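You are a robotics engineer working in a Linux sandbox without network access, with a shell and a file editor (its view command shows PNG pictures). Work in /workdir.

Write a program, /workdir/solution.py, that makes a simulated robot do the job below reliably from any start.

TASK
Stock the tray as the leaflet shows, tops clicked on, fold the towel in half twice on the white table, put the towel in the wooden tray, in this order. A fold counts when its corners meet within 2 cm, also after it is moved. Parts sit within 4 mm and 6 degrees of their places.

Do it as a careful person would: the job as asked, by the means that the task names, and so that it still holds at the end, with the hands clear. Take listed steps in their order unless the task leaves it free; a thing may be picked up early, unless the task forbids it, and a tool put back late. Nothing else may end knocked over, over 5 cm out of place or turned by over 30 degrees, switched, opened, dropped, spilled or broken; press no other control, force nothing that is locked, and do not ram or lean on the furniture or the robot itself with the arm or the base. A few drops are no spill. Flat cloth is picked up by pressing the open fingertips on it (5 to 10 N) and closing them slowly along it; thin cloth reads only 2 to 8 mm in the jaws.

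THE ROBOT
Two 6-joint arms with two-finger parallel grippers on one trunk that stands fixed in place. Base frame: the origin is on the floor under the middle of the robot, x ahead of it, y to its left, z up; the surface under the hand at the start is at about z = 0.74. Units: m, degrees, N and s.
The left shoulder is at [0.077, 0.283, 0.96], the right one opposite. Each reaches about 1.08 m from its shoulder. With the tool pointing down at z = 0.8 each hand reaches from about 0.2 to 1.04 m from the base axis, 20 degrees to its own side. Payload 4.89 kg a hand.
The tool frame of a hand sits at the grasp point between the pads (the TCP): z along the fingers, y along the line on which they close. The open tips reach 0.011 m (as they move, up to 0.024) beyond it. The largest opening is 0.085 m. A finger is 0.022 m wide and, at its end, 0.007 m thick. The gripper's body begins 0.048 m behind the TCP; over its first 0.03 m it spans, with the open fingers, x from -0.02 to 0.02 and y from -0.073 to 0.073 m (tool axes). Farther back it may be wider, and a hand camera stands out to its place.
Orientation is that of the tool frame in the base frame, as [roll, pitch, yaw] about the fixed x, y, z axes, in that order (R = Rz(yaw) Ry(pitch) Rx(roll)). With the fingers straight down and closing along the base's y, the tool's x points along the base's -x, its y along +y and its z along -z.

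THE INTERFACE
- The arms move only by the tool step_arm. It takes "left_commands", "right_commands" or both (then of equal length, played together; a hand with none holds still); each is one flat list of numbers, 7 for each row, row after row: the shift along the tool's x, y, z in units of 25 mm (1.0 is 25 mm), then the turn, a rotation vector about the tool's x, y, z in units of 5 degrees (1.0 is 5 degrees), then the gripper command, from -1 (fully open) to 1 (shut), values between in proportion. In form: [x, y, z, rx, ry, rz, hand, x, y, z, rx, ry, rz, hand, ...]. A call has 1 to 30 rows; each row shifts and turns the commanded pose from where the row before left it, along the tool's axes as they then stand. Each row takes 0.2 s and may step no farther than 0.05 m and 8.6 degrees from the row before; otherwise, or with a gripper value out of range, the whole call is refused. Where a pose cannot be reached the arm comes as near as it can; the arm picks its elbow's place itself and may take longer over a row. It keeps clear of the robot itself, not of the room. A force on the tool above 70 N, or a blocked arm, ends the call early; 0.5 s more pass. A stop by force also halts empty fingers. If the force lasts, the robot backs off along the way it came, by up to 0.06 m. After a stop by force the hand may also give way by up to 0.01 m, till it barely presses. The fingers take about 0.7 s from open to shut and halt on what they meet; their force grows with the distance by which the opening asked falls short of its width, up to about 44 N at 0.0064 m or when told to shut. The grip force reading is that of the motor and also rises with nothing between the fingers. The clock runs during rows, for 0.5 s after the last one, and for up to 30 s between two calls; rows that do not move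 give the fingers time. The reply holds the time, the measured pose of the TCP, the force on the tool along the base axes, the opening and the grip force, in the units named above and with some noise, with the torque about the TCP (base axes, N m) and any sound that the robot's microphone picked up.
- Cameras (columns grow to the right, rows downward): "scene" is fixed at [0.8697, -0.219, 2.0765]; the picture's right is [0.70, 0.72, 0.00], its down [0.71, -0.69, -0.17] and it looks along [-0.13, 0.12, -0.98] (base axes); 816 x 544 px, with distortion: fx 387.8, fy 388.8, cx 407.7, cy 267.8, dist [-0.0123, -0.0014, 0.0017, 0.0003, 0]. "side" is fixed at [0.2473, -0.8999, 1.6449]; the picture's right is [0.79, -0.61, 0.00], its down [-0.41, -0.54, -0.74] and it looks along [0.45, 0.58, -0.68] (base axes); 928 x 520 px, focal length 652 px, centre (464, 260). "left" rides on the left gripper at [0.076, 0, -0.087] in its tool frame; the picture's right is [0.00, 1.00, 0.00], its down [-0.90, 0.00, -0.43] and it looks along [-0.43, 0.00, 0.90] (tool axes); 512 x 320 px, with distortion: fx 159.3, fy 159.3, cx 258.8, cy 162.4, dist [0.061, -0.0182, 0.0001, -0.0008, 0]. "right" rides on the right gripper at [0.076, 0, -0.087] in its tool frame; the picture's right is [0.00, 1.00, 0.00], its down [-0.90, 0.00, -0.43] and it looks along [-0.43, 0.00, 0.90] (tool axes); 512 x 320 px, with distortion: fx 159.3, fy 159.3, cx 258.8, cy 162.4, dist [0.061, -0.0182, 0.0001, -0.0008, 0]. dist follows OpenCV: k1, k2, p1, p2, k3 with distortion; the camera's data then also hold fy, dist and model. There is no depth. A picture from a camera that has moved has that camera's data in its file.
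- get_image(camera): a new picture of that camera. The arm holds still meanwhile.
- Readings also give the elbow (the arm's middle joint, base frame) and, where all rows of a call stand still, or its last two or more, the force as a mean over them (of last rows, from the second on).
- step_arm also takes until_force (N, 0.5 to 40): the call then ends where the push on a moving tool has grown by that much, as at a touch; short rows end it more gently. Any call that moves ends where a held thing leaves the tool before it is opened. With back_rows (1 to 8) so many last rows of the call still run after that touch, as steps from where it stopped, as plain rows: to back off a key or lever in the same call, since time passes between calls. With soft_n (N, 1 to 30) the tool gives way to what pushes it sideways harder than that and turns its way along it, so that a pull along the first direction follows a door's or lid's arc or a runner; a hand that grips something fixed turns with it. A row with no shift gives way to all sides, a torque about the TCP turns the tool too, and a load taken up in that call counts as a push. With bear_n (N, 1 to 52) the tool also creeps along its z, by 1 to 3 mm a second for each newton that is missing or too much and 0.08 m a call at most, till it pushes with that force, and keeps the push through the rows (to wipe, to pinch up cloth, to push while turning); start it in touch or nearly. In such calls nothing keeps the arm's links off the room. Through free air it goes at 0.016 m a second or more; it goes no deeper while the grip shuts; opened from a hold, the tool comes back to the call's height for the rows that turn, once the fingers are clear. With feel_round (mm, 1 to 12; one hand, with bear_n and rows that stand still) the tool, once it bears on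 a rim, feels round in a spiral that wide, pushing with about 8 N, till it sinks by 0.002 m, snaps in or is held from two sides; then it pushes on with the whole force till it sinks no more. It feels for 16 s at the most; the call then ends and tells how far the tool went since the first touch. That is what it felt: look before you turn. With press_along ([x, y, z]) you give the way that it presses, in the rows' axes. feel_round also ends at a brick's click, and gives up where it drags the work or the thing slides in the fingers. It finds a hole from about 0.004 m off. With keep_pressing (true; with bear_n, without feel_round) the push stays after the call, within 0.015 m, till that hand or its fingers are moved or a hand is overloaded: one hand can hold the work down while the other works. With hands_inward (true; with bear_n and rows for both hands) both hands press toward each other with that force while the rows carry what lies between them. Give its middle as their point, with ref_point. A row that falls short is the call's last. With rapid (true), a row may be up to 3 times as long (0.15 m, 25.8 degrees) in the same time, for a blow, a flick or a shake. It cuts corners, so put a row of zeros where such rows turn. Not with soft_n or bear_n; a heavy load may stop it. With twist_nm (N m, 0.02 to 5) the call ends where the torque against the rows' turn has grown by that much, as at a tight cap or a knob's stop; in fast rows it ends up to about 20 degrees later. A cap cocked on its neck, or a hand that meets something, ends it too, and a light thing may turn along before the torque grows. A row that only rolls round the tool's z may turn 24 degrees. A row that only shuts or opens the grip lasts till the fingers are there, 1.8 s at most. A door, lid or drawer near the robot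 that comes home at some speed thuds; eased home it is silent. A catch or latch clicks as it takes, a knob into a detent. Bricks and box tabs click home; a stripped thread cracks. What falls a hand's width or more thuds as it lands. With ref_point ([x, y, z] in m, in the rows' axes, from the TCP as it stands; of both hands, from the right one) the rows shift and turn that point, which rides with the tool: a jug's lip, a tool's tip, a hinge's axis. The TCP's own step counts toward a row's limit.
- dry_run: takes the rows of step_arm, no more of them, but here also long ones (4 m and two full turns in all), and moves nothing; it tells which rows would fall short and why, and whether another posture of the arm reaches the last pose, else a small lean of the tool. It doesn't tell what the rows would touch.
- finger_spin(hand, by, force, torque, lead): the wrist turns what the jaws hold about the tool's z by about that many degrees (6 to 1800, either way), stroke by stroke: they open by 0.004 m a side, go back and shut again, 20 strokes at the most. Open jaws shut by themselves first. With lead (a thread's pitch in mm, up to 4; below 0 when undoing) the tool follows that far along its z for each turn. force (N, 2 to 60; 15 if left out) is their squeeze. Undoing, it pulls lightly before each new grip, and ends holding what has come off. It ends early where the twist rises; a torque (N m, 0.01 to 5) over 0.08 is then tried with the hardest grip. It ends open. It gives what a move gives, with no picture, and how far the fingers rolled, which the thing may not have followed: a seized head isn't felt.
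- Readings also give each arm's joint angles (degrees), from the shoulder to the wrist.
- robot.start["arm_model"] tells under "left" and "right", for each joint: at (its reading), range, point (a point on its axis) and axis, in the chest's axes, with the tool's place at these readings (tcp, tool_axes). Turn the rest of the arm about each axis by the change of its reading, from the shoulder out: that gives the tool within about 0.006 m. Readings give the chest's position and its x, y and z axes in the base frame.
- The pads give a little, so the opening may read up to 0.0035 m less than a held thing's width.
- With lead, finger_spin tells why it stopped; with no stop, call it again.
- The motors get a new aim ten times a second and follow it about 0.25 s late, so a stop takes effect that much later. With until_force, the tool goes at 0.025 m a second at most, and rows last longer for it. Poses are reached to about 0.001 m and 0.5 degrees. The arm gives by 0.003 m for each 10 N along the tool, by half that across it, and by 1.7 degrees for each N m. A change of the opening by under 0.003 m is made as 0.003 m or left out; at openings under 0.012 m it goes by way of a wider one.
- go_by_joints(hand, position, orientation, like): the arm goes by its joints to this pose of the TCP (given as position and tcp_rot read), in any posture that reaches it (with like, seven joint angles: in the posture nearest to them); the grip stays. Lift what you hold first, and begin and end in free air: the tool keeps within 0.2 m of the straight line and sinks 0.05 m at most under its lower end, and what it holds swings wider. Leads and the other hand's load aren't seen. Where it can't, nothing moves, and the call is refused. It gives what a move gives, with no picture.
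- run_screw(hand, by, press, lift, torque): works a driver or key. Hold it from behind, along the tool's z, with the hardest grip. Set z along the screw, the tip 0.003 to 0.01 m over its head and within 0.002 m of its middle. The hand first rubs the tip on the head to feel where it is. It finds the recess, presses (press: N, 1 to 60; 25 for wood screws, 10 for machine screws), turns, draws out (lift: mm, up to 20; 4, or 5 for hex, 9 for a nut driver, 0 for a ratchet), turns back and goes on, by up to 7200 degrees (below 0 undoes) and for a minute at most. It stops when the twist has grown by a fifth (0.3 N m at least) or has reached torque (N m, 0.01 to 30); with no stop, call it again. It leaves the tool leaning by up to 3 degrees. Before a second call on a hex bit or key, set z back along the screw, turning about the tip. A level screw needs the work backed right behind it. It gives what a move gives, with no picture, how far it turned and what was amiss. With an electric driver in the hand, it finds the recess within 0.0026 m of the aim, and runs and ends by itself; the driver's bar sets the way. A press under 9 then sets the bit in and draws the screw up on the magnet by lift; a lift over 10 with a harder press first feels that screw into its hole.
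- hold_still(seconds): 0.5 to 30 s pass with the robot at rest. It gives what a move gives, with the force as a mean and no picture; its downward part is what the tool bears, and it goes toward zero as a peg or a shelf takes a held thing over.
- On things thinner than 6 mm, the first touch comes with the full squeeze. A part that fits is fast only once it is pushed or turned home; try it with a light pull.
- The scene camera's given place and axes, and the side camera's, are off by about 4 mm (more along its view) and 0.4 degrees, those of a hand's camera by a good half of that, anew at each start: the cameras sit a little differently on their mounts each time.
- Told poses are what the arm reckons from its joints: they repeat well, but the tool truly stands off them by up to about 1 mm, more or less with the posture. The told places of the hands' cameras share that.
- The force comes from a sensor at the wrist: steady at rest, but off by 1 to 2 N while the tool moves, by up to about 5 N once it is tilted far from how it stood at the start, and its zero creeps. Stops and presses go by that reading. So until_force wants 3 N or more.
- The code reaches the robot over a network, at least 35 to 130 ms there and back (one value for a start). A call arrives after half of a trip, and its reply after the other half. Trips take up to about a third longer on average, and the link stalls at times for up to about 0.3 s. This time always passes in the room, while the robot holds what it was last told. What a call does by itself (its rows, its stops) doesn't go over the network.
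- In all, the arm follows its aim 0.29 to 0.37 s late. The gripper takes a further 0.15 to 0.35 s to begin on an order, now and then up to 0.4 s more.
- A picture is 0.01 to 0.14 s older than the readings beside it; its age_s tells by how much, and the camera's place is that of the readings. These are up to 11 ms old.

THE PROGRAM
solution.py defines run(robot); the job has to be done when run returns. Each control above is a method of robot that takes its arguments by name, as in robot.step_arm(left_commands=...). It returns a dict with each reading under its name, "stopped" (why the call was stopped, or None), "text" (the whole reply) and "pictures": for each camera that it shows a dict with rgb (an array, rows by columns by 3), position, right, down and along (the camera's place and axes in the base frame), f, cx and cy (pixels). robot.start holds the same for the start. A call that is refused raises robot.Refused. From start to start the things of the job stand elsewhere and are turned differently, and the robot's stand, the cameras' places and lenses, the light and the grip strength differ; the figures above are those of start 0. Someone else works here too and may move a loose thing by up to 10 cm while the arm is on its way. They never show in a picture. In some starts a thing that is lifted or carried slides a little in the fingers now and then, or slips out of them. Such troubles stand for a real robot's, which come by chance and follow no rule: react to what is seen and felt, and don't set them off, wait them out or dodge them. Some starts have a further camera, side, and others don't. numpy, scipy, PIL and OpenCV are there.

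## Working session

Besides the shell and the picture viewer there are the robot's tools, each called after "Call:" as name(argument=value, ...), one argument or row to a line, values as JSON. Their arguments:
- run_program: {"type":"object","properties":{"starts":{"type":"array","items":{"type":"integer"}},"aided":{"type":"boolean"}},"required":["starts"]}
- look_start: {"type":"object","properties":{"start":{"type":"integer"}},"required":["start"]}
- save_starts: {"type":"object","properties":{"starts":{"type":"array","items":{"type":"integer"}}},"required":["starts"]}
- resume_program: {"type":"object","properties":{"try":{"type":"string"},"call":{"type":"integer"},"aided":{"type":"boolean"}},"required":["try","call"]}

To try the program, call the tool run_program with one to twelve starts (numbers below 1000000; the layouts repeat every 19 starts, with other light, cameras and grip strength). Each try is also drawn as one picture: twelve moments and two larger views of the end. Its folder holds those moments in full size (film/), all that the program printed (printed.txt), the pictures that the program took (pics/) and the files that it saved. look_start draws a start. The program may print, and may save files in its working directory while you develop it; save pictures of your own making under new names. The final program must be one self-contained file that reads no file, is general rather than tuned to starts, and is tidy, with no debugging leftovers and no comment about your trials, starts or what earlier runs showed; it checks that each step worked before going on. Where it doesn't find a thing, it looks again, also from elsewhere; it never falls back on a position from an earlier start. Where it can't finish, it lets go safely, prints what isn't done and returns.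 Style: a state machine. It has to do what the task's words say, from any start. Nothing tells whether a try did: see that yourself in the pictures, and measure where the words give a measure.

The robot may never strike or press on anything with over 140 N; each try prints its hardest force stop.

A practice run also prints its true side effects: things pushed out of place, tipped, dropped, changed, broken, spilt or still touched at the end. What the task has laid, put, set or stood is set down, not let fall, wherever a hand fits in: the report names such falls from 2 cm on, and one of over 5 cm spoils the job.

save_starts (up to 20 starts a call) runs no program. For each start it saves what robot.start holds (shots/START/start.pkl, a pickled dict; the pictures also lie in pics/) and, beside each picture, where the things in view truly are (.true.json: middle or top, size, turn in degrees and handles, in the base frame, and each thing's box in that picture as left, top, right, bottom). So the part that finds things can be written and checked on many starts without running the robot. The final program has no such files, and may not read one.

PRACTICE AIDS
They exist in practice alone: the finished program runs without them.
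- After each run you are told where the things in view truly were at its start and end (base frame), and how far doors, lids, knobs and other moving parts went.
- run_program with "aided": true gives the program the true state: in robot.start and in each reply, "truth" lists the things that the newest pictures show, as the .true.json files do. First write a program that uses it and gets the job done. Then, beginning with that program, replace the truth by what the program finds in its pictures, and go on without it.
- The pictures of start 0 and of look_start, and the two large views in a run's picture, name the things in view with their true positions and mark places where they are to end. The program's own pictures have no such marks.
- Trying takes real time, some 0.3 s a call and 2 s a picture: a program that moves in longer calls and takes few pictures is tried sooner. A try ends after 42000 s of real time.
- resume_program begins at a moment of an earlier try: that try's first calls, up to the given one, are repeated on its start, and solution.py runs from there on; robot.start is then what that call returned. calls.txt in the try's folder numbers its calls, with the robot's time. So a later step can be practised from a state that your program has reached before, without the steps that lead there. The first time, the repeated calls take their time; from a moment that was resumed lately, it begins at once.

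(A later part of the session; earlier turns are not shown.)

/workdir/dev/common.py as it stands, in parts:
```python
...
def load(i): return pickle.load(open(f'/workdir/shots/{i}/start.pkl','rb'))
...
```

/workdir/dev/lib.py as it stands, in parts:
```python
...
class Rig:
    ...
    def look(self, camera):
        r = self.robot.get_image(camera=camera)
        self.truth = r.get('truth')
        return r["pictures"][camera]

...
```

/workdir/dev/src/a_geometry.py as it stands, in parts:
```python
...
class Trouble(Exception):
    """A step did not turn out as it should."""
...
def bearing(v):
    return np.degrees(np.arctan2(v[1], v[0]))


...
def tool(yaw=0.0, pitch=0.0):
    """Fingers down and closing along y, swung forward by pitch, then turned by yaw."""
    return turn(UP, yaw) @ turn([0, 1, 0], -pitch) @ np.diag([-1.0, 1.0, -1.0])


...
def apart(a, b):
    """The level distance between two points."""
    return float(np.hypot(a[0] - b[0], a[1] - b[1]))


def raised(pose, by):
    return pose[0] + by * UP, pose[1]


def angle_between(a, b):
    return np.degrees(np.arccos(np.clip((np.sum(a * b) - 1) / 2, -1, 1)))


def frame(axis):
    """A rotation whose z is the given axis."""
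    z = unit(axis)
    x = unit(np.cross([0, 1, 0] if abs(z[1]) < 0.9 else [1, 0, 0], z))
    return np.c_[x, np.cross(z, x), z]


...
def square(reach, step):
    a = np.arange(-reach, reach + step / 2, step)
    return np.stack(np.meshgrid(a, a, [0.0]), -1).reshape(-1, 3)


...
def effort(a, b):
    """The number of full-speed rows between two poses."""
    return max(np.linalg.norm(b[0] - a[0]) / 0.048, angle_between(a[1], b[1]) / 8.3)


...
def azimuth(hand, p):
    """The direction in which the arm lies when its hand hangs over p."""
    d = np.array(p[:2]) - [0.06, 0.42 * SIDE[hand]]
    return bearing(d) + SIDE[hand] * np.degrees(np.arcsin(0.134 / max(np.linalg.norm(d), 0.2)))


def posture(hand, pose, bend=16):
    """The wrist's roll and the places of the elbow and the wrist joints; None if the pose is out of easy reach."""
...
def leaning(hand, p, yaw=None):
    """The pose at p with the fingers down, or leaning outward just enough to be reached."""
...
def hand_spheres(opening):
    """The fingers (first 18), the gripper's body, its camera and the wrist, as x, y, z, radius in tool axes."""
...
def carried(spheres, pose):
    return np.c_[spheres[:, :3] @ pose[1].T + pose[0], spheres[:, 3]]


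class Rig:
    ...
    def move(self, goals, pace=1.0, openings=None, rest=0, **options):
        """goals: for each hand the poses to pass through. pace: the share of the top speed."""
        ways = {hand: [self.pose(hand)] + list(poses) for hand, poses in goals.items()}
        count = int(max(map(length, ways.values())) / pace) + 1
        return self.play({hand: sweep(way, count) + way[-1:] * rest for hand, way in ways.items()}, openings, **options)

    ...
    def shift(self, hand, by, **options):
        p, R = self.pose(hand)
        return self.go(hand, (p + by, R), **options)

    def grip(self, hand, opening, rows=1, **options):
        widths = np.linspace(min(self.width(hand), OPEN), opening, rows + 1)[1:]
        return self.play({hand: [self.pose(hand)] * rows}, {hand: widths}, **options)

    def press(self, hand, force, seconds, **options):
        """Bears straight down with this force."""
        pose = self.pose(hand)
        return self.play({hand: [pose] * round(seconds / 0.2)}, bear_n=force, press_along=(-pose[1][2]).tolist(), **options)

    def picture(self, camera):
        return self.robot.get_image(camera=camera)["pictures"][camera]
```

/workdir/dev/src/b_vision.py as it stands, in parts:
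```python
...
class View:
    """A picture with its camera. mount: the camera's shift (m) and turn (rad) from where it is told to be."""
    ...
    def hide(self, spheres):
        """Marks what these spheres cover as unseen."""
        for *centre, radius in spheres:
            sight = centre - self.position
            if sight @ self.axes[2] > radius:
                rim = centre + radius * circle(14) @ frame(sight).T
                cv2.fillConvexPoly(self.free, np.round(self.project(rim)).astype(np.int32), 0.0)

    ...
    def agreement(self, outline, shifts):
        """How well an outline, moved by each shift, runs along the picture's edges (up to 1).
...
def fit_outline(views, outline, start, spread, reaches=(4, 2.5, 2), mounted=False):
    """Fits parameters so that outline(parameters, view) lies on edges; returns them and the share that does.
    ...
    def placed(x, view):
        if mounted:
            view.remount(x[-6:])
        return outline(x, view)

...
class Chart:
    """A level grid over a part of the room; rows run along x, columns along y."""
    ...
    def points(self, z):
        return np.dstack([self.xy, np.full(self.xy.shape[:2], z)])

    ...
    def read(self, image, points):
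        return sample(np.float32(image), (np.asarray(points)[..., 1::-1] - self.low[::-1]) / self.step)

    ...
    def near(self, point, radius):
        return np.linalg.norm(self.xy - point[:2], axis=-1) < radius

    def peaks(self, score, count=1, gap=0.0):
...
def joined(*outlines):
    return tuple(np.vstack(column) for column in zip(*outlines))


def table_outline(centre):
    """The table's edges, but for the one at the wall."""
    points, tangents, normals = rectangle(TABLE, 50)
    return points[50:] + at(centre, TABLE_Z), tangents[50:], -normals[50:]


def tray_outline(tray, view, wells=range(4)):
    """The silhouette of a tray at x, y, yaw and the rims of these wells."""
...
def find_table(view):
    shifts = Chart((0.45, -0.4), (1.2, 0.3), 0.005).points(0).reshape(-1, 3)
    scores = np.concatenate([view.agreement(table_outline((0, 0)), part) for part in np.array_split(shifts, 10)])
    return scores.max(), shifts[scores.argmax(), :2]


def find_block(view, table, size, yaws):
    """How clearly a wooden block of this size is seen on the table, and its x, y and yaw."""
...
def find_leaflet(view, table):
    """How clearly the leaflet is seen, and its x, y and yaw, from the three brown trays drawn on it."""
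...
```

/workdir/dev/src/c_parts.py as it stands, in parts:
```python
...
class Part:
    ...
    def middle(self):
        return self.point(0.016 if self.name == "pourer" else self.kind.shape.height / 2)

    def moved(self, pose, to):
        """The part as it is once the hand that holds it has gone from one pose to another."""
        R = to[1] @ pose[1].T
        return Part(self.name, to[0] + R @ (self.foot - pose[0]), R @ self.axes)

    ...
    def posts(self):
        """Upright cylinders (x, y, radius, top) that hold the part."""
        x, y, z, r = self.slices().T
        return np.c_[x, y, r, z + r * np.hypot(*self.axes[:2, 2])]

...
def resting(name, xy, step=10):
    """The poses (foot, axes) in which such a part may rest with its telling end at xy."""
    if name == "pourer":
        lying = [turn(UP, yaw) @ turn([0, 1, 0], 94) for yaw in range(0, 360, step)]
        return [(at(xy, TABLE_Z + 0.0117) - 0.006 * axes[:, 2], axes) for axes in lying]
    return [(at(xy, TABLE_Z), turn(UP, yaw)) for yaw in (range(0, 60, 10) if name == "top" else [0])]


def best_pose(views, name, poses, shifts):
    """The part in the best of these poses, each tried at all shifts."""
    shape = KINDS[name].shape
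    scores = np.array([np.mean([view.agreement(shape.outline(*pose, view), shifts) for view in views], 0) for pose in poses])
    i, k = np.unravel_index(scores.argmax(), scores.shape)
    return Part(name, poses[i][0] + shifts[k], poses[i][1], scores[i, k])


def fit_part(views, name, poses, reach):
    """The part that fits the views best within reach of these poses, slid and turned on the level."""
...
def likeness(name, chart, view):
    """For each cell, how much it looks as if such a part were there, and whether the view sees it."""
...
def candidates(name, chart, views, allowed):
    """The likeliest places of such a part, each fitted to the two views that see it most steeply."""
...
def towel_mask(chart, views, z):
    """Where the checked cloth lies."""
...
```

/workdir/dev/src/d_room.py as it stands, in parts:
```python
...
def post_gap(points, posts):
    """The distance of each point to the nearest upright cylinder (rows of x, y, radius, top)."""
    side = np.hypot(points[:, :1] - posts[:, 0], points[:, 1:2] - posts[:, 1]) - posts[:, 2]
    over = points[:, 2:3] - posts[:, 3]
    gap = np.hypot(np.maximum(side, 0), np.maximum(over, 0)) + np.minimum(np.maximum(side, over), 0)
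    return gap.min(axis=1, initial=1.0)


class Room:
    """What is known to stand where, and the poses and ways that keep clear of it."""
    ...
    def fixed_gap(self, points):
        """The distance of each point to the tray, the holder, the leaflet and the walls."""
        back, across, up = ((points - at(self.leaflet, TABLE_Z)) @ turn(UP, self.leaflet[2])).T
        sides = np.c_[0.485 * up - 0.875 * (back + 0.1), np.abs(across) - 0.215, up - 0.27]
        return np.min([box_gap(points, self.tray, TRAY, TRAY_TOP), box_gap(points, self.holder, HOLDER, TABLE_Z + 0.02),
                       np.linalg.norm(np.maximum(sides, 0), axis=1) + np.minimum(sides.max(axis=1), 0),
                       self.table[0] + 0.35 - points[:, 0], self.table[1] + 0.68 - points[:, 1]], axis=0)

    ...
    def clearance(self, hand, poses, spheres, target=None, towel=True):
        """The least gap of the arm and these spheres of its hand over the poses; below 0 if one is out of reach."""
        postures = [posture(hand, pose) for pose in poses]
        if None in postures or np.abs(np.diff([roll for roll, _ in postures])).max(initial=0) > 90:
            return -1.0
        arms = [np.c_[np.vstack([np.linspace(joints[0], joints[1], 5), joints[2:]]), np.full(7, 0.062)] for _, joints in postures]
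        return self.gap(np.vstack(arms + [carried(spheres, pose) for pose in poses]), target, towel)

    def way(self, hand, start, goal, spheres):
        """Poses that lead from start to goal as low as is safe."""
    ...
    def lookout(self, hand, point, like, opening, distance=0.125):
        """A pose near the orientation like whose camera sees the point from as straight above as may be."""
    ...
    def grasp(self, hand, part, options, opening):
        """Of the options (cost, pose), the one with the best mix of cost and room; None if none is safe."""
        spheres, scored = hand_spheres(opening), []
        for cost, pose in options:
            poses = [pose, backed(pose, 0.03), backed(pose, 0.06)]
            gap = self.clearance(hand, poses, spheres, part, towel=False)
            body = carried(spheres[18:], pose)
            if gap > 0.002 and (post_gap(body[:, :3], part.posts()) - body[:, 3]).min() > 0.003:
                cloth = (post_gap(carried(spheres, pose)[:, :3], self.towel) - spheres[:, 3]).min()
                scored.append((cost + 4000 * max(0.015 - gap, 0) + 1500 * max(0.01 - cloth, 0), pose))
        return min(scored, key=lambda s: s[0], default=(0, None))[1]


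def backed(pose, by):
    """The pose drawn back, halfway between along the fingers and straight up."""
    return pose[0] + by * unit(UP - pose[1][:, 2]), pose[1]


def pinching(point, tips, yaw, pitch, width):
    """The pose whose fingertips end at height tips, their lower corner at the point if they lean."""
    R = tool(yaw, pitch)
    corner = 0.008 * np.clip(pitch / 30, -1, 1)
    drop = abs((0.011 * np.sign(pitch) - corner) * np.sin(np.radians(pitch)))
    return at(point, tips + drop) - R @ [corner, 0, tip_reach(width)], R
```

```bash
cd /workdir/dev; python - <<'E'
s=open('src/d_room.py').read()
s=s.replace('''            poses = [pose, backed(pose, 0.03), backed(pose, 0.06)]
            gap = self.clearance(hand, poses, spheres, part, towel=False)
''','''            gap = self.clearance(hand, [pose, raised(pose, 0.1)], spheres, part, towel=False)
''')
i=s.index('def backed'); j=s.index('def pinching')
s=s[:i]+s[j:]
open('src/d_room.py','w').write(s)
E
cat > src/e_worker.py <<'E'


# ---------------------------------------------------------------- looking, going, taking and setting down

ORIGIN = np.zeros(3), np.eye(3)
PARKED = {"left": (np.array([0.33, 0.45, 1.15]), tool(10)), "right": (np.array([0.33, -0.5, 1.15]), tool(-20))}


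class Worker:
    def __init__(self, robot):
        self.rig, self.room = Rig(robot), None
        self.mount = {camera: np.zeros(6) for camera in ("left", "right", "scene", "side")}
        self.held = dict.fromkeys(HANDS)

    def view(self, camera):
        view = View(self.rig.picture(camera), self.mount[camera])
        for hand in HANDS:
            pose, spheres = self.rig.pose(hand), hand_spheres(min(self.rig.width(hand), OPEN))
            view.hide(carried(spheres[:-5] if hand == camera else spheres, pose) + [0, 0, 0, 0.002])
            arm = posture(hand, pose, 0)
            if arm and hand != camera:
                joints = np.vstack([np.linspace(a, b, 6) for a, b in zip(arm[1], arm[1][1:])])
                view.hide(np.c_[joints, np.full(len(joints), 0.065)])
        return view

    def bulk(self, hand, opening=0.0):
        """The spheres of a hand and of what it holds, in tool axes."""
        spheres = hand_spheres(min(max(self.rig.width(hand), opening), OPEN))
        return spheres if self.held[hand] is None else np.vstack([spheres, self.held[hand].spheres()])

    def waiting(self, hand):
        return leaning(hand, at(self.room.table + ([-0.22, 0.42] if hand == "left" else [-0.22, -0.45]), 1.0))

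    def travel(self, opening=None, **goals):
        """Takes the named hands to their poses over whatever is in the way; an idle hand makes room first."""
        for hand, goal in goals.items():
            idle = OTHER[hand]
            if idle not in goals and apart(goal[0], self.rig.pose(idle)[0]) < 0.4 < 8 * effort(self.rig.pose(idle), self.waiting(idle)):
                self.travel(**{idle: self.waiting(idle)})
        ways = {hand: self.room.way(hand, self.rig.pose(hand), goal, self.bulk(hand, opening or 0.0)) for hand, goal in goals.items()}
        openings = {}
        for hand in ways if opening else ():
            if opening > self.rig.opening[hand] and ways[hand][0][0][2] > self.rig.pose(hand)[0][2] + 0.01:
                self.rig.go(hand, ways[hand].pop(0))
            openings[hand] = opening
        stopped = self.rig.move(ways, 0.7 if any(self.held[hand] for hand in goals) else 1.0, openings, rest=1)
        if stopped or any(np.linalg.norm(self.rig.pose(hand)[0] - goal[0]) > 0.012 for hand, goal in goals.items()):
            raise Trouble(f"a hand did not get where it should ({stopped})")

    def safe(self, hand, p, R=None):
        """The pose at p, raised till it is well clear of everything."""
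        for rise in np.arange(0, 0.2, 0.02):
            pose = leaning(hand, p + rise * UP, 0) if R is None else (p + rise * UP, R)
            if self.room.clearance(hand, [pose], hand_spheres(OPEN)) > 0.025:
                return pose
        return self.waiting(hand)

    def examine(self, hand, part, like, opening=OPEN):
        """Looks at a part from close above and corrects its pose. Returns whether it is there."""
        for _ in range(3):
            self.travel(opening, **{hand: self.room.lookout(hand, part.point(0.012 if part.name == "pourer" else part.kind.widest), like, opening)})
            view = self.view(hand)
            if part.name == "pourer":
                chart = Chart(part.point(0.006) - 0.045, part.point(0.006) + 0.045, 0.001)
                plug = chart.peaks(likeness("pourer", chart, view)[0] * chart.near(part.point(0.006), 0.025))[0][1]
                seen = fit_part([view], "pourer", resting("pourer", plug), 0.0024)
            else:
                seen = fit_part([view], part.name, [(at(foot, part.foot[2]), axes) for foot, axes in resting(part.name, part.foot)], 0.02)
            if seen.score < part.kind.sure:
                return False
            off = apart(seen.foot, part.foot)
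            part.foot, part.axes, part.score = seen.foot, seen.axes, seen.score
            if off < 0.015:
                break
        return True

    def lower(self, hand, pose, beyond=0.004):
        """Goes down to a pose, slowly at the end, till something bears. Returns how far above the pose that was."""
        if not self.rig.go(hand, raised(pose, 0.004), pace=0.1, until_force=5):
            self.rig.go(hand, raised(pose, -beyond), pace=0.03, until_force=4)
        return self.rig.pose(hand)[0][2] - pose[0][2]

    def take(self, hand, part, pose, opening, width):
        """Takes the part with the hand at this pose."""
        self.travel(opening, **{hand: raised(pose, part.posts()[:, 3].max() + 0.04 - pose[0][2])})
        if self.rig.go(hand, pose, pace=0.1, until_force=6, rest=1):
            self.rig.shift(hand, 0.05 * UP)
            raise Trouble(f"the fingers met something on the way to the {part.name}")
        self.rig.grip(hand, 0.0)
        if not width - 0.0055 < self.rig.width(hand) < width + 0.003:
            self.rig.grip(hand, opening)
            raise Trouble(f"the {part.name} is not in the jaws")
        held = part.moved(self.rig.pose(hand), self.rig.pose(hand)).moved(self.rig.pose(hand), ORIGIN)
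        axis = held.axes[:, 2] * [1, 0, 1]
        self.held[hand] = Part(part.name, held.foot * [1, 0, 1], frame(axis) @ turn(UP, bearing(frame(axis).T @ held.axes[:, 0])))
        self.room.loose.remove(part)

    def let_go(self, hand, by=0.016):
        """Opens the hand a little and returns the part as it then stands."""
        part = self.held[hand].moved(ORIGIN, self.rig.pose(hand))
        self.rig.grip(hand, self.rig.width(hand) + by, rows=2)
        self.held[hand] = None
        return part

    def in_hand(self, hand):
        """The held part, in tool axes, as the hand's camera sees it."""
        pose, view = self.rig.pose(hand), self.view(hand)
        part, across = self.held[hand].moved(ORIGIN, pose), pose[1][:, 1]
        for reach, spread in ((0.012, 12), (0.002, 3), (0.0007, 1)):
            turns = [turn(across, a) for a in np.linspace(-spread, spread, 7)]
            shifts = square(reach, reach / (10 if reach > 0.01 else 4)) @ pose[1][:, [0, 2, 1]].T
            part = best_pose([view], part.name, [(pose[0] + T @ (part.foot - pose[0]), T @ part.axes) for T in turns], shifts)
        seen = part.moved(pose, ORIGIN)
        seen.score = part.score
        return seen
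E
cat > src/f_stock.py <<'E'


# ---------------------------------------------------------------- stocking the tray

STEPS = [("oil", 0), ("vinegar", 1), ("pourer", 0), ("pourer", 1), ("salt", 2), ("pepper", 3), ("top", 2), ("top", 3)]
BEARERS = ["oil", "vinegar", "salt", "pepper"]
SEAT = {"pourer": 0.09, "top": 0.051}
SURVEY = [(-0.2, 0.46), (-0.02, 0.46), (0.13, 0.42), (0.13, 0.22), (-0.02, 0.2), (-0.2, 0.2), (-0.17, -0.08)]


class Stocker(Worker):
    """The states that stock the tray. Each state is a method that returns the next one."""

    def __init__(self, robot):
        super().__init__(robot)
        self.steps, self.part, self.wrong = list(STEPS), None, []

    def overview(self):
        self.rig.move({hand: [PARKED[hand]] for hand in HANDS}, openings=dict.fromkeys(HANDS, OPEN))
        for camera in ["scene", "scene"] + ["side"] * ("side" in self.rig.robot.start["pictures"]):
            view = self.view(camera)
            clear, table = find_table(view)
            found = [find_block(view, table, TRAY, range(-30, 31, 3)), find_block(view, table, HOLDER, range(-90, 90, 10)),
                     find_leaflet(view, table)]
            if clear > 0.3 and min(score for score, _ in found) > 0.4:
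                self.room = Room(table, *(place for _, place in found))
                return self.calibrate
        raise Trouble("the table, the tray, the holder or the leaflet is not to be seen")

    def calibrate(self):
        """Finds the tray exactly, and with it how each camera sits on its mount."""
        room, scene = self.room, self.view("scene")
        wells = (room.well(1, 0) + room.well(2, 0)) / 2
        rights = [self.safe("right", wells + offset, tool(yaw, pitch)) for offset, yaw, pitch in (
            ([-0.02, 0, 0.89], 0, 0), ([-0.05, 0, 0.88], 0, 35), ([-0.04, 0.02, 0.9], -80, 0), ([-0.04, -0.02, 0.9], 80, 0))]
        views = {hand: [] for hand in HANDS}
        for k, offset in enumerate(SURVEY):
            goals = {"left": self.safe("left", at(room.table + offset, 0.96)), "right": rights[k] if k < 4 else self.waiting("right")}
            self.travel(OPEN, **goals)
            for hand in HANDS[:2 if k < 4 else 1]:
                views[hand].append(self.view(hand))
        first, shifts = views["right"][0], square(0.03, 0.0015)
        room.tray[:2] += shifts[first.agreement(tray_outline(room.tray, first), shifts).argmax(), :2]
        x, share = fit_outline(views["right"], tray_outline, np.r_[room.tray, np.zeros(6)], np.r_[0.01, 0.01, 2, MOUNT_SPREAD],
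                               (7, 5, 3, 2, 2), mounted=True)
        if share < 0.6:
            raise Trouble("the tray's wells are not clearly seen")
        room.table, room.tray, self.mount["right"] = room.table + x[:2] - room.tray[:2], x[:3], x[3:]
        x, _ = fit_outline(views["left"], lambda x, view: joined(table_outline(x), tray_outline(room.tray, view)),
                           np.r_[room.table, np.zeros(6)], np.r_[0.01, 0.01, MOUNT_SPREAD], (9, 6, 4, 2.5, 2), mounted=True)
        room.table, self.mount["left"] = x[:2], x[2:]
        self.mount["scene"], _ = fit_outline([scene], lambda x, view: joined(table_outline(room.table), tray_outline(room.tray, view)),
                                             np.zeros(6), 2 * MOUNT_SPREAD, (7, 5, 3, 2), mounted=True)
        room.holder, room.leaflet = find_block(scene, room.table, HOLDER, range(-90, 90, 5))[1], find_leaflet(scene, room.table)[1]
        return self.inventory(views["left"] + views["right"][:1])

    def survey(self):
        """Looks over the whole table anew."""
        views = []
        for k, offset in enumerate(SURVEY):
            self.travel(OPEN, left=self.safe("left", at(self.room.table + offset, 0.96)))
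            views.append(self.view("left"))
        return self.inventory(views)

    def inventory(self, views):
        """Lists the towel and the parts that are still to be stocked; a doubtful one gets a close look."""
        room = self.room
        chart = Chart(room.table - TABLE / 2, room.table + TABLE / 2, 0.002)
        free = room.fixed_gap(chart.points(TABLE_Z + 0.01).reshape(-1, 3)).reshape(chart.xy.shape[:2]) > 0.002
        cloth = towel_mask(chart, views, TABLE_Z + 0.02)
        depth = cv2.distanceTransform(np.uint8(cloth), cv2.DIST_L2, 3)[::8, ::8] * chart.step
        room.towel = np.c_[chart.xy[::8, ::8][depth > 0], np.full(np.count_nonzero(depth), 0.012), TABLE_Z + np.minimum(0.035 + depth[depth > 0], 0.07)]
        room.loose, spare = [], {}
        for name in KINDS:
            allowed = free.copy()
            for part in room.loose:
                allowed &= ~chart.near(part.middle(), 0.033 if name != "pourer" else 0.027)
            spare[name] = candidates(name, chart, views, allowed) if any(step[0] == name for step in self.steps) else []
            room.loose += [spare[name].pop(0) for step in self.steps if step[0] == name and spare[name]]
        doubtful = [part for part in room.loose if part.score < part.kind.sure + 0.08]
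        while doubtful:
            part = doubtful.pop(0)
            if not self.examine("left", part, self.rig.pose("left")[1]):
                room.loose.remove(part)
                room.loose += spare[part.name][:1]
                doubtful += spare[part.name][:1]
                del spare[part.name][:1]
        return self.choose

    def choose(self):
        if not self.steps:
            return self.stocked
        found = [part for part in self.room.loose if part.name == self.steps[0][0]]
        if not found:
            raise Trouble(f"no {self.steps[0][0]} is to be seen")
        self.part = min(found, key=lambda part: part.foot[1])
        return self.pick if self.final_grasp(self.part) else self.fetch

    def plain_grasp(self, hand, part, pitches, like):
        """A grasp across the part's widest place, with as little lean as may be."""
        kind, lying = part.kind, not part.upright
        yaws = bearing(part.axes[:, 2]) + np.array([0, 180]) if lying else np.arange(0, 360, 15)
        point = part.point(0.0165) if lying else part.foot
        poses = [(abs(pitch), pinching(point, TABLE_Z + kind.tips, yaw, pitch, kind.width)) for yaw in yaws for pitch in pitches]
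        return self.room.grasp(hand, part, [(cost + 0.1 * angle_between(pose[1], like), pose) for cost, pose in poses], kind.width + 0.018)

    def final_grasp(self, part):
        """The grasp with which the right hand can fit the part; None if there is none."""
        if part.upright:
            return self.plain_grasp("right", part, [0], tool(70))
        return self.room.grasp("right", part, [(0, pinching(part.point(0.035), TABLE_Z + 0.0015, bearing(part.axes[:, 2]), -45, 0.006))], 0.024)

    def seize(self, hand, plan, opening, width):
        """Looks at the chosen part once more and takes it by the grasp that plan gives."""
        part = self.part
        pose = plan(part)
        if not self.examine(hand, part, tool(azimuth(hand, part.foot)) if pose is None else pose[1], max(opening, 0.06)):
            raise Trouble(f"the {part.name} is not where it was")
        pose = plan(part)
        if pose is None:
            raise Trouble(f"the {hand} hand has no room to take the {part.name}")
        self.take(hand, part, pose, opening, width)

    def fetch(self):
        """The left hand takes a part that the right one can't."""
        like, width = tool(azimuth("left", self.part.foot)), self.part.kind.width
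        self.seize("left", lambda part: self.plain_grasp("left", part, (0, 12, -12, 25, -25, 38, 50), like), width + 0.018, width)
        return self.hand_over

    def hand_over(self):
        """It sets the part down in a free place, turned as the right hand needs it."""
        room, (p, R) = self.room, self.rig.pose("left")
        part = self.held["left"].moved(ORIGIN, (p, R))
        spots = Chart(room.table + [-0.28, -0.13], room.table + [-0.04, 0.3], 0.02).points(TABLE_Z + 0.012).reshape(-1, 3)
        free = np.minimum(room.fixed_gap(spots), post_gap(spots, np.vstack([room.towel] + [q.posts() for q in room.loose])))
        for spot in spots[np.argsort(0.1 * spots[:, 1] + 0.05 * spots[:, 0] - np.minimum(free, 0.08))][:40]:
            for T in (turn(UP, a) for a in sorted(range(-165, 181, 15), key=abs)):
                pose = at(spot, 0) + T @ (p - at(part.middle(), 0)), T @ R
                there = part.moved((p, R), pose)
                if room.clearance("left", [raised(pose, 0.012), raised(pose, 0.12)], hand_spheres(part.kind.width + 0.016)) > 0.012 \
                        and (there.upright or abs(bearing(there.axes[:, 2])) < 80) and self.final_grasp(there):
                    self.travel(left=raised(pose, 0.012))
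                    self.lower("left", pose)
                    self.part = self.let_go("left")
                    self.part.foot[2] = part.foot[2]
                    room.loose.append(self.part)
                    return self.pick
        raise Trouble("no free place to hand a part over")

    def pick(self):
        width = self.part.kind.width if self.part.upright else 0.007
        self.seize("right", self.final_grasp, width + 0.018, width)
        return self.fit

    def fitting(self, foot):
        """The right hand's pose that stands the held part on this point."""
        held = self.held["right"]
        pitch = np.degrees(np.arctan2(-held.axes[0, 2], -held.axes[2, 2]))
        R = tool(self.room.tray[2] + (0 if abs(pitch) > 25 else 90), pitch)
        return foot - R @ held.foot, R

    def fit(self):
        """Puts the held part in its well or on its bearer."""
        rig, room, (name, well) = self.rig, self.room, self.steps[0]
        foot = room.placed[BEARERS[well]].point(SEAT[name]) if name in SEAT else room.well(well)
        hover = {"pourer": 0.03, "top": 0.028}.get(name, 0.036)
        self.travel(right=raised(self.fitting(foot), hover))
        self.in_hand("right")
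        pose = self.fitting(foot)
        rig.go("right", raised(pose, hover - 0.012), pace=0.2, rest=1)
        self.lower("right", pose)
        if name in SEAT:
            rig.press("right", 25, 2)
        part = self.let_go("right")
        room.placed[name + str(well) if name in SEAT else name] = Part(name, foot, np.eye(3))
        return self.check

    def check(self):
        name, well = self.steps[0]
        if name != "pourer":
            if not self.examine("right", self.room.placed[name + str(well) if name in SEAT else name], tool(90), 0.06):
                raise Trouble(f"the {name} is not in its place")
        self.steps.pop(0)
        return self.choose

    def stocked(self):
        self.travel(OPEN, **{hand: self.waiting(hand) for hand in HANDS})
E
cat > src/z_main.py <<'E'


class Job(Stocker):
    def run(self):
        state, troubles = self.overview, 0
        while state:
            try:
                state = state()
            except Trouble as trouble:
                print(trouble)
                troubles += 1
                state = self.survey if troubles < 3 and not any(self.held.values()) else None


def run(robot):
    Job(robot).run()
E
cat > hooks.py <<'E'


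# ======== development hooks
import time as _time, pickle as _pickle, functools as _ft, os as _os, traceback as _tb
_LOG = open('log.txt', 'w'); _T0 = _time.time(); _J = []; _N = [0]
def log(*a):
    print(f'[{_time.time()-_T0:.0f}|{_J[0].rig.reply["time"] if _J else 0:.0f}|c{_N[0]}]', *a, file=_LOG, flush=True)
def _mm(v): return np.round(np.array(v) * 1000, 1).tolist()
class _Robot:
    def __init__(s, r): s.r = r; s.start = r.start; s.truth = r.start.get('truth'); s.n = 0
    def __getattr__(s, k):
        f = getattr(s.r, k)
        def g(**kw):
            r = f(**kw); _N[0] += 1
            if k == 'get_image':
                s.truth = r.get('truth'); s.n += 1
                return r
            extra = [l[:170] for l in r['text'].split('\n') if not l.startswith(('left_', 'right_', 'chest', 'time')) and 'joints allow' not in l and 'as was asked' not in l]
            opts = {a: b for a, b in kw.items() if 'commands' not in a and a != 'press_along'}
            hs = [h for h in HANDS if h + '_commands' in kw] or HANDS
            log('   ', k, len(kw.get(hs[0] + '_commands', [])) // 7, opts or '', *[f"{h[0].upper()} {_mm(r[h+'_position'])} F{r[h+'_contact_force']} w{r[h+'_width']*1000:.1f}" for h in hs], extra or '')
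            return r
        return g
    Refused = property(lambda s: s.r.Refused)
def _wrap(cls, name, after=None):
    f = getattr(cls, name)
    @_ft.wraps(f)
    def g(self, *a, **k):
        if after is None: log('STATE', name, getattr(self, 'steps', [])[:1])
        try: r = f(self, *a, **k)
        except Trouble as t:
            log('TROUBLE in', name, t); raise
        if after: after(self, r, *a, **k)
        return r
    setattr(cls, name, g)
_TN = {'oil': 'oil cruet', 'vinegar': 'vinegar cruet', 'salt': 'salt shaker', 'pepper': 'pepper shaker', 'top': 'shaker top', 'pourer': 'pourer'}
def _err(self, part):
    T = [t for t in (self.rig.robot.truth or []) if t['name'] == _TN[part.name] and 'centre' in t]
    if not T: return ''
    c = part.point(part.kind.shape.height / 2); t = min(T, key=lambda t: np.linalg.norm(c - t['centre']))
    return f"err {_mm(c - t['centre'])} tilt {t['tilt']}"
def _save_view(self, v, camera):
    k = self.rig.robot.n
    st = dict(v.__dict__); st['rgb'] = v.rgb.astype(np.uint8); st['free'] = v.free > 0; del st['slopes']
    st.update(camera=camera, poses={h: self.rig.pose(h) for h in HANDS}, widths={h: self.rig.width(h) for h in HANDS}, truth=self.rig.robot.truth)
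    _os.makedirs('views', exist_ok=True); _pickle.dump(st, open(f'views/{k:03d}.pkl', 'wb')); log('    view', k, camera)
_wrap(Worker, 'view', _save_view)
_wrap(Worker, 'examine', lambda s, r, hand, part, *a, **k: log('  examine', hand, part.name, r, _mm(part.foot), f'dir {bearing(part.axes[:,2]):.0f} score {part.score:.2f}', _err(s, part)))
_wrap(Worker, 'in_hand', lambda s, r, hand: log('  in_hand', r.name, 'd', _mm(r.foot - s.held[hand].foot), f'tilt {np.degrees(np.arcsin(np.cross(s.held[hand].axes[:,2], r.axes[:,2])[1])):.1f} score {r.score:.2f}', 'held', _err(s, s.held[hand].moved(ORIGIN, s.rig.pose(hand))), 'seen', _err(s, r.moved(ORIGIN, s.rig.pose(hand)))))
_wrap(Worker, 'lower', lambda s, r, *a, **k: log('  lower', _mm(r)))
_wrap(Stocker, 'inventory', lambda s, r, views: log('  inventory', [(p.name, _mm(p.foot[:2]), round(float(p.score), 2)) for p in s.room.loose], 'tray', np.round(s.room.tray, 4), 'table', np.round(s.room.table, 4), {k: _mm(m) for k, m in s.mount.items()}))
for _n in STATES: _wrap(Job, _n)
def _dump(job, name):
    room = dict(job.room.__dict__); room['loose'] = [p.__dict__ for p in room['loose']]; room['placed'] = {k: p.__dict__ for k, p in room['placed'].items()}
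    _pickle.dump(dict(room=room, mount=job.mount, steps=job.steps, opening=job.rig.opening), open(name, 'wb'))
def _load(job, name):
    d = _pickle.load(open(name, 'rb')); job.room = Room(None, None, None, None); job.room.__dict__.update(d['room'])
    job.room.loose = [Part(**p) for p in job.room.loose]; job.room.placed = {k: Part(**p) for k, p in job.room.placed.items()}
    job.mount, job.steps, job.rig.opening = d['mount'], d['steps'], d['opening']
_choose = Job.choose
def _choose2(self):
    _dump(self, f'state_{_N[0]}.pkl'); return _choose(self)
_choose2.__name__ = 'choose'; Job.choose = _choose2
def run(robot):
    job = Job(_Robot(robot)); _J.append(job)
    try: job.run()
    except Exception:
        log(_tb.format_exc()); print(_tb.format_exc()[-300:])
E
cat > build.py <<'E'
import glob,sys,re
src=''.join(open(f).read() for f in sorted(glob.glob('/workdir/dev/src/*.py')))
open('/workdir/dev/core.py','w').write(src)
if 'final' not in sys.argv:
    states=sorted(set(re.findall(r'(?:return|else|=) self\.(\w+)(?=\n| if |,)',src))&set(re.findall(r'def (\w+)\(self\):',src)))
    src+=f'\nSTATES={states}\n'+open('/workdir/dev/hooks.py').read()
    for f in sys.argv[1:]: src+=open(f).read()
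    print(states)
open('/workdir/solution.py','w').write(src)
E
python build.py; cd /tmp && python -c "
import sys; sys.path.insert(0,'/workdir'); import solution"
```

```text
['calibrate', 'check', 'choose', 'fetch', 'fit', 'hand_over', 'overview', 'pick', 'stocked', 'survey']
```

Call:
run_program(
  starts=[0,2,5,11],
  aided=true,
)

```text
start 0: the program ran to its end; ended at 146 s after 74 calls; force stops 0; side effects: none; picture: runs/006_start0/film.png
truly, at the start (base frame, m): oil cruet middle [0.553, 0.446, 0.791], turned 141.0 degrees; vinegar cruet middle [0.773, 0.436, 0.791], turned -87.0 degrees; salt shaker middle [0.511, 0.214, 0.77], turned -170.0 degrees; pepper shaker middle [0.479, 0.445, 0.77], turned 21.0 degrees; pourer middle [0.645, 0.357, 0.75], turned 96.0 degrees; pourer middle [0.764, 0.329, 0.75], turned 135.0 degrees; shaker top middle [0.839, 0.214, 0.748], turned 27.0 degrees; shaker top middle [0.73, 0.23, 0.748], turned 170.0 degrees; towel middle [0.537, 0.044, 0.761], its own corners [[0.499, -0.074, 0.744], [0.581, -0.073, 0.741], [0.578, 0.137, 0.741], [0.432, 0.096, 0.742]], 25% lying open; white table top [0.734, -0.07, 0.74], turned -90.0 degrees; wooden tray top [0.535, -0.365, 0.746], turned -90.0 degrees; pourer holder middle [0.484, 0.345, 0.75], turned -90.0 degrees; wooden tray middle [0.569, -0.365, 0.753], turned -90.0 degrees; leaflet middle [0.891, -0.38, 0.873], turned -83.0 degrees
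truly, at the end (base frame, m): oil cruet middle [0.671, -0.267, 0.797], turned 155.0 degrees; vinegar cruet middle [0.67, -0.332, 0.797], turned -72.0 degrees; salt shaker middle [0.511, 0.214, 0.77], turned -170.0 degrees; pepper shaker middle [0.479, 0.445, 0.77], turned 21.0 degrees; pourer middle [0.645, 0.357, 0.75], turned 96.0 degrees; pourer middle [0.764, 0.329, 0.75], turned 135.0 degrees; shaker top middle [0.839, 0.214, 0.748], turned 27.0 degrees; shaker top middle [0.678, 0.225, 0.748], turned 168.0 degrees; towel middle [0.537, 0.044, 0.761], its own corners [[0.499, -0.074, 0.744], [0.581, -0.073, 0.741], [0.578, 0.137, 0.741], [0.432, 0.096, 0.742]], 25% lying open; white table top [0.734, -0.07, 0.74], turned -90.0 degrees; wooden tray top [0.535, -0.365, 0.746], turned -90.0 degrees; pourer holder middle [0.484, 0.345, 0.75], turned -90.0 degrees
no clear way for the right hand
no clear way for the right hand
no clear way for the right hand

start 2: the program ran to its end; ended at 224 s after 110 calls; force stops 0; side effects: none; picture: runs/006_start2/film.png
truly, at the start (base frame, m): oil cruet middle [0.555, 0.452, 0.791], turned -127.0 degrees; vinegar cruet middle [0.92, 0.374, 0.791], turned -145.0 degrees; salt shaker middle [0.588, 0.199, 0.77], turned 171.0 degrees; pepper shaker middle [0.856, 0.11, 0.77], turned -84.0 degrees; pourer middle [0.682, 0.295, 0.75], turned 122.0 degrees; pourer middle [0.499, 0.134, 0.75], turned 146.0 degrees; shaker top middle [0.757, 0.39, 0.748], turned -17.0 degrees; shaker top middle [0.907, 0.178, 0.748], turned -113.0 degrees; towel middle [0.685, 0.065, 0.76], its own corners [[0.65, -0.068, 0.741], [0.744, -0.038, 0.744], [0.811, 0.178, 0.756], [0.558, 0.149, 0.741]], 33%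 lying open; white table top [0.834, -0.07, 0.74], turned -90.0 degrees; wooden tray top [0.635, -0.365, 0.746], turned -90.0 degrees; pourer holder middle [0.584, 0.345, 0.75], turned -90.0 degrees; wooden tray middle [0.669, -0.365, 0.753], turned -90.0 degrees; leaflet middle [0.996, -0.181, 0.873], turned -102.0 degrees
truly, at the end (base frame, m): oil cruet middle [0.772, -0.266, 0.797], turned -116.0 degrees; vinegar cruet middle [0.771, -0.332, 0.797], turned -130.0 degrees; salt shaker middle [0.588, 0.199, 0.77], turned 171.0 degrees; pepper shaker middle [0.856, 0.11, 0.77], turned -84.0 degrees; pourer middle [0.682, 0.295, 0.75], turned 122.0 degrees; pourer middle [0.772, -0.266, 0.862], turned -169.0 degrees; shaker top middle [0.757, 0.39, 0.748], turned -17.0 degrees; shaker top middle [0.907, 0.178, 0.748], turned -113.0 degrees; towel middle [0.685, 0.065, 0.76], its own corners [[0.65, -0.068, 0.741], [0.744, -0.038, 0.744], [0.811, 0.178, 0.756], [0.558, 0.149, 0.741]], 33% lying open; white table top [0.834, -0.07, 0.74], turned -90.0 degrees; wooden tray top [0.635, -0.365, 0.746], turned -90.0 degrees; pourer holder middle [0.584, 0.345, 0.75], turned -90.0 degrees
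no clear way for the left hand
a hand did not get where it should (None)
a hand did not get where it should (None)

start 5: the program ran to its end; ended at 71 s after 50 calls; force stops 0; side effects: none; picture: runs/006_start5/film.png
truly, at the start (base frame, m): oil cruet middle [0.769, 0.565, 0.791], turned -82.0 degrees; vinegar cruet middle [0.589, 0.377, 0.791], turned 71.0 degrees; salt shaker middle [1.025, 0.258, 0.77], turned 67.0 degrees; pepper shaker middle [0.83, 0.358, 0.77], turned -9.0 degrees; pourer middle [0.616, 0.203, 0.75], turned -146.0 degrees; pourer middle [0.616, 0.545, 0.75], turned -176.0 degrees; shaker top middle [0.928, 0.443, 0.748], turned 96.0 degrees; shaker top middle [0.717, 0.346, 0.748], turned -67.0 degrees; towel middle [0.797, 0.125, 0.761], its own corners [[0.777, 0.0, 0.741], [0.854, 0.068, 0.741], [0.861, 0.256, 0.769], [0.767, 0.119, 0.749]], 23% lying open; white table top [0.884, 0.03, 0.74], turned -90.0 degrees; wooden tray top [0.685, -0.265, 0.746], turned -90.0 degrees; pourer holder middle [0.634, 0.445, 0.75], turned -90.0 degrees; wooden tray middle [0.719, -0.265, 0.753], turned -90.0 degrees
truly, at the end (base frame, m): oil cruet middle [0.769, 0.565, 0.791], turned -82.0 degrees; vinegar cruet middle [0.589, 0.377, 0.791], turned 71.0 degrees; salt shaker middle [1.025, 0.258, 0.77], turned 67.0 degrees; pepper shaker middle [0.83, 0.358, 0.77], turned -9.0 degrees; pourer middle [0.616, 0.203, 0.75], turned -146.0 degrees; pourer middle [0.616, 0.545, 0.75], turned -176.0 degrees; shaker top middle [0.928, 0.443, 0.748], turned 96.0 degrees; shaker top middle [0.717, 0.346, 0.748], turned -67.0 degrees; towel middle [0.797, 0.125, 0.761], its own corners [[0.777, 0.0, 0.741], [0.854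, 0.068, 0.741], [0.861, 0.256, 0.769], [0.767, 0.119, 0.749]], 23% lying open; white table top [0.884, 0.03, 0.74], turned -90.0 degrees; wooden tray top [0.685, -0.265, 0.746], turned -90.0 degrees; wooden tray middle [0.719, -0.265, 0.753], turned -90.0 degrees; leaflet middle [1.059, -0.187, 0.873], turned -92.0 degrees
no clear way for the left hand
no clear way for the left hand
no clear way for the left hand

start 11: the program ran to its end; ended at 199 s after 96 calls; force stops 0; side effects: none; picture: runs/006_start11/film.png
truly, at the start (base frame, m): oil cruet middle [0.589, -0.002, 0.791], turned 178.0 degrees; vinegar cruet middle [0.716, 0.213, 0.791], turned 112.0 degrees; salt shaker middle [0.601, 0.193, 0.77], turned -156.0 degrees; pepper shaker middle [0.978, 0.245, 0.77], turned -63.0 degrees; pourer middle [0.583, 0.411, 0.75], turned 151.0 degrees; pourer middle [0.882, 0.254, 0.75], turned 8.0 degrees; shaker top middle [0.803, 0.297, 0.748], turned -170.0 degrees; shaker top middle [0.72, 0.305, 0.748], turned -45.0 degrees; towel middle [0.731, -0.011, 0.762], its own corners [[0.664, -0.118, 0.741], [0.763, -0.12, 0.748], [0.828, 0.11, 0.77], [0.638, 0.068, 0.743]], 25% lying open; white table top [0.834, -0.12, 0.74], turned -90.0 degrees; wooden tray top [0.635, -0.415, 0.746], turned -90.0 degrees; wooden tray middle [0.669, -0.415, 0.753], turned -90.0 degrees; pourer holder middle [0.584, 0.295, 0.75], turned -90.0 degrees
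truly, at the end (base frame, m): oil cruet middle [0.771, -0.317, 0.797], turned -167.0 degrees; vinegar cruet middle [0.771, -0.382, 0.797], turned 128.0 degrees; salt shaker middle [0.601, 0.193, 0.77], turned -156.0 degrees; pepper shaker middle [0.978, 0.245, 0.77], turned -63.0 degrees; pourer middle [0.558, -0.201, 0.75], turned -135.0 degrees; pourer middle [0.771, -0.317, 0.862], turned 170.0 degrees; shaker top middle [0.803, 0.297, 0.748], turned -170.0 degrees; shaker top middle [0.72, 0.305, 0.748], turned -45.0 degrees; towel middle [0.731, -0.011, 0.762], its own corners [[0.664, -0.118, 0.741], [0.763, -0.12, 0.748], [0.828, 0.11, 0.77], [0.638, 0.068, 0.743]], 25% lying open; white table top [0.834, -0.12, 0.74], turned -90.0 degrees; wooden tray top [0.635, -0.415, 0.746], turned -90.0 degrees; wooden tray middle [0.669, -0.415, 0.753], turned -90.0 degrees; leaflet middle [0.987, -0.413, 0.873], turned -102.0 degrees
no clear way for the left hand
no clear way for the left hand
no clear way for the left hand
```

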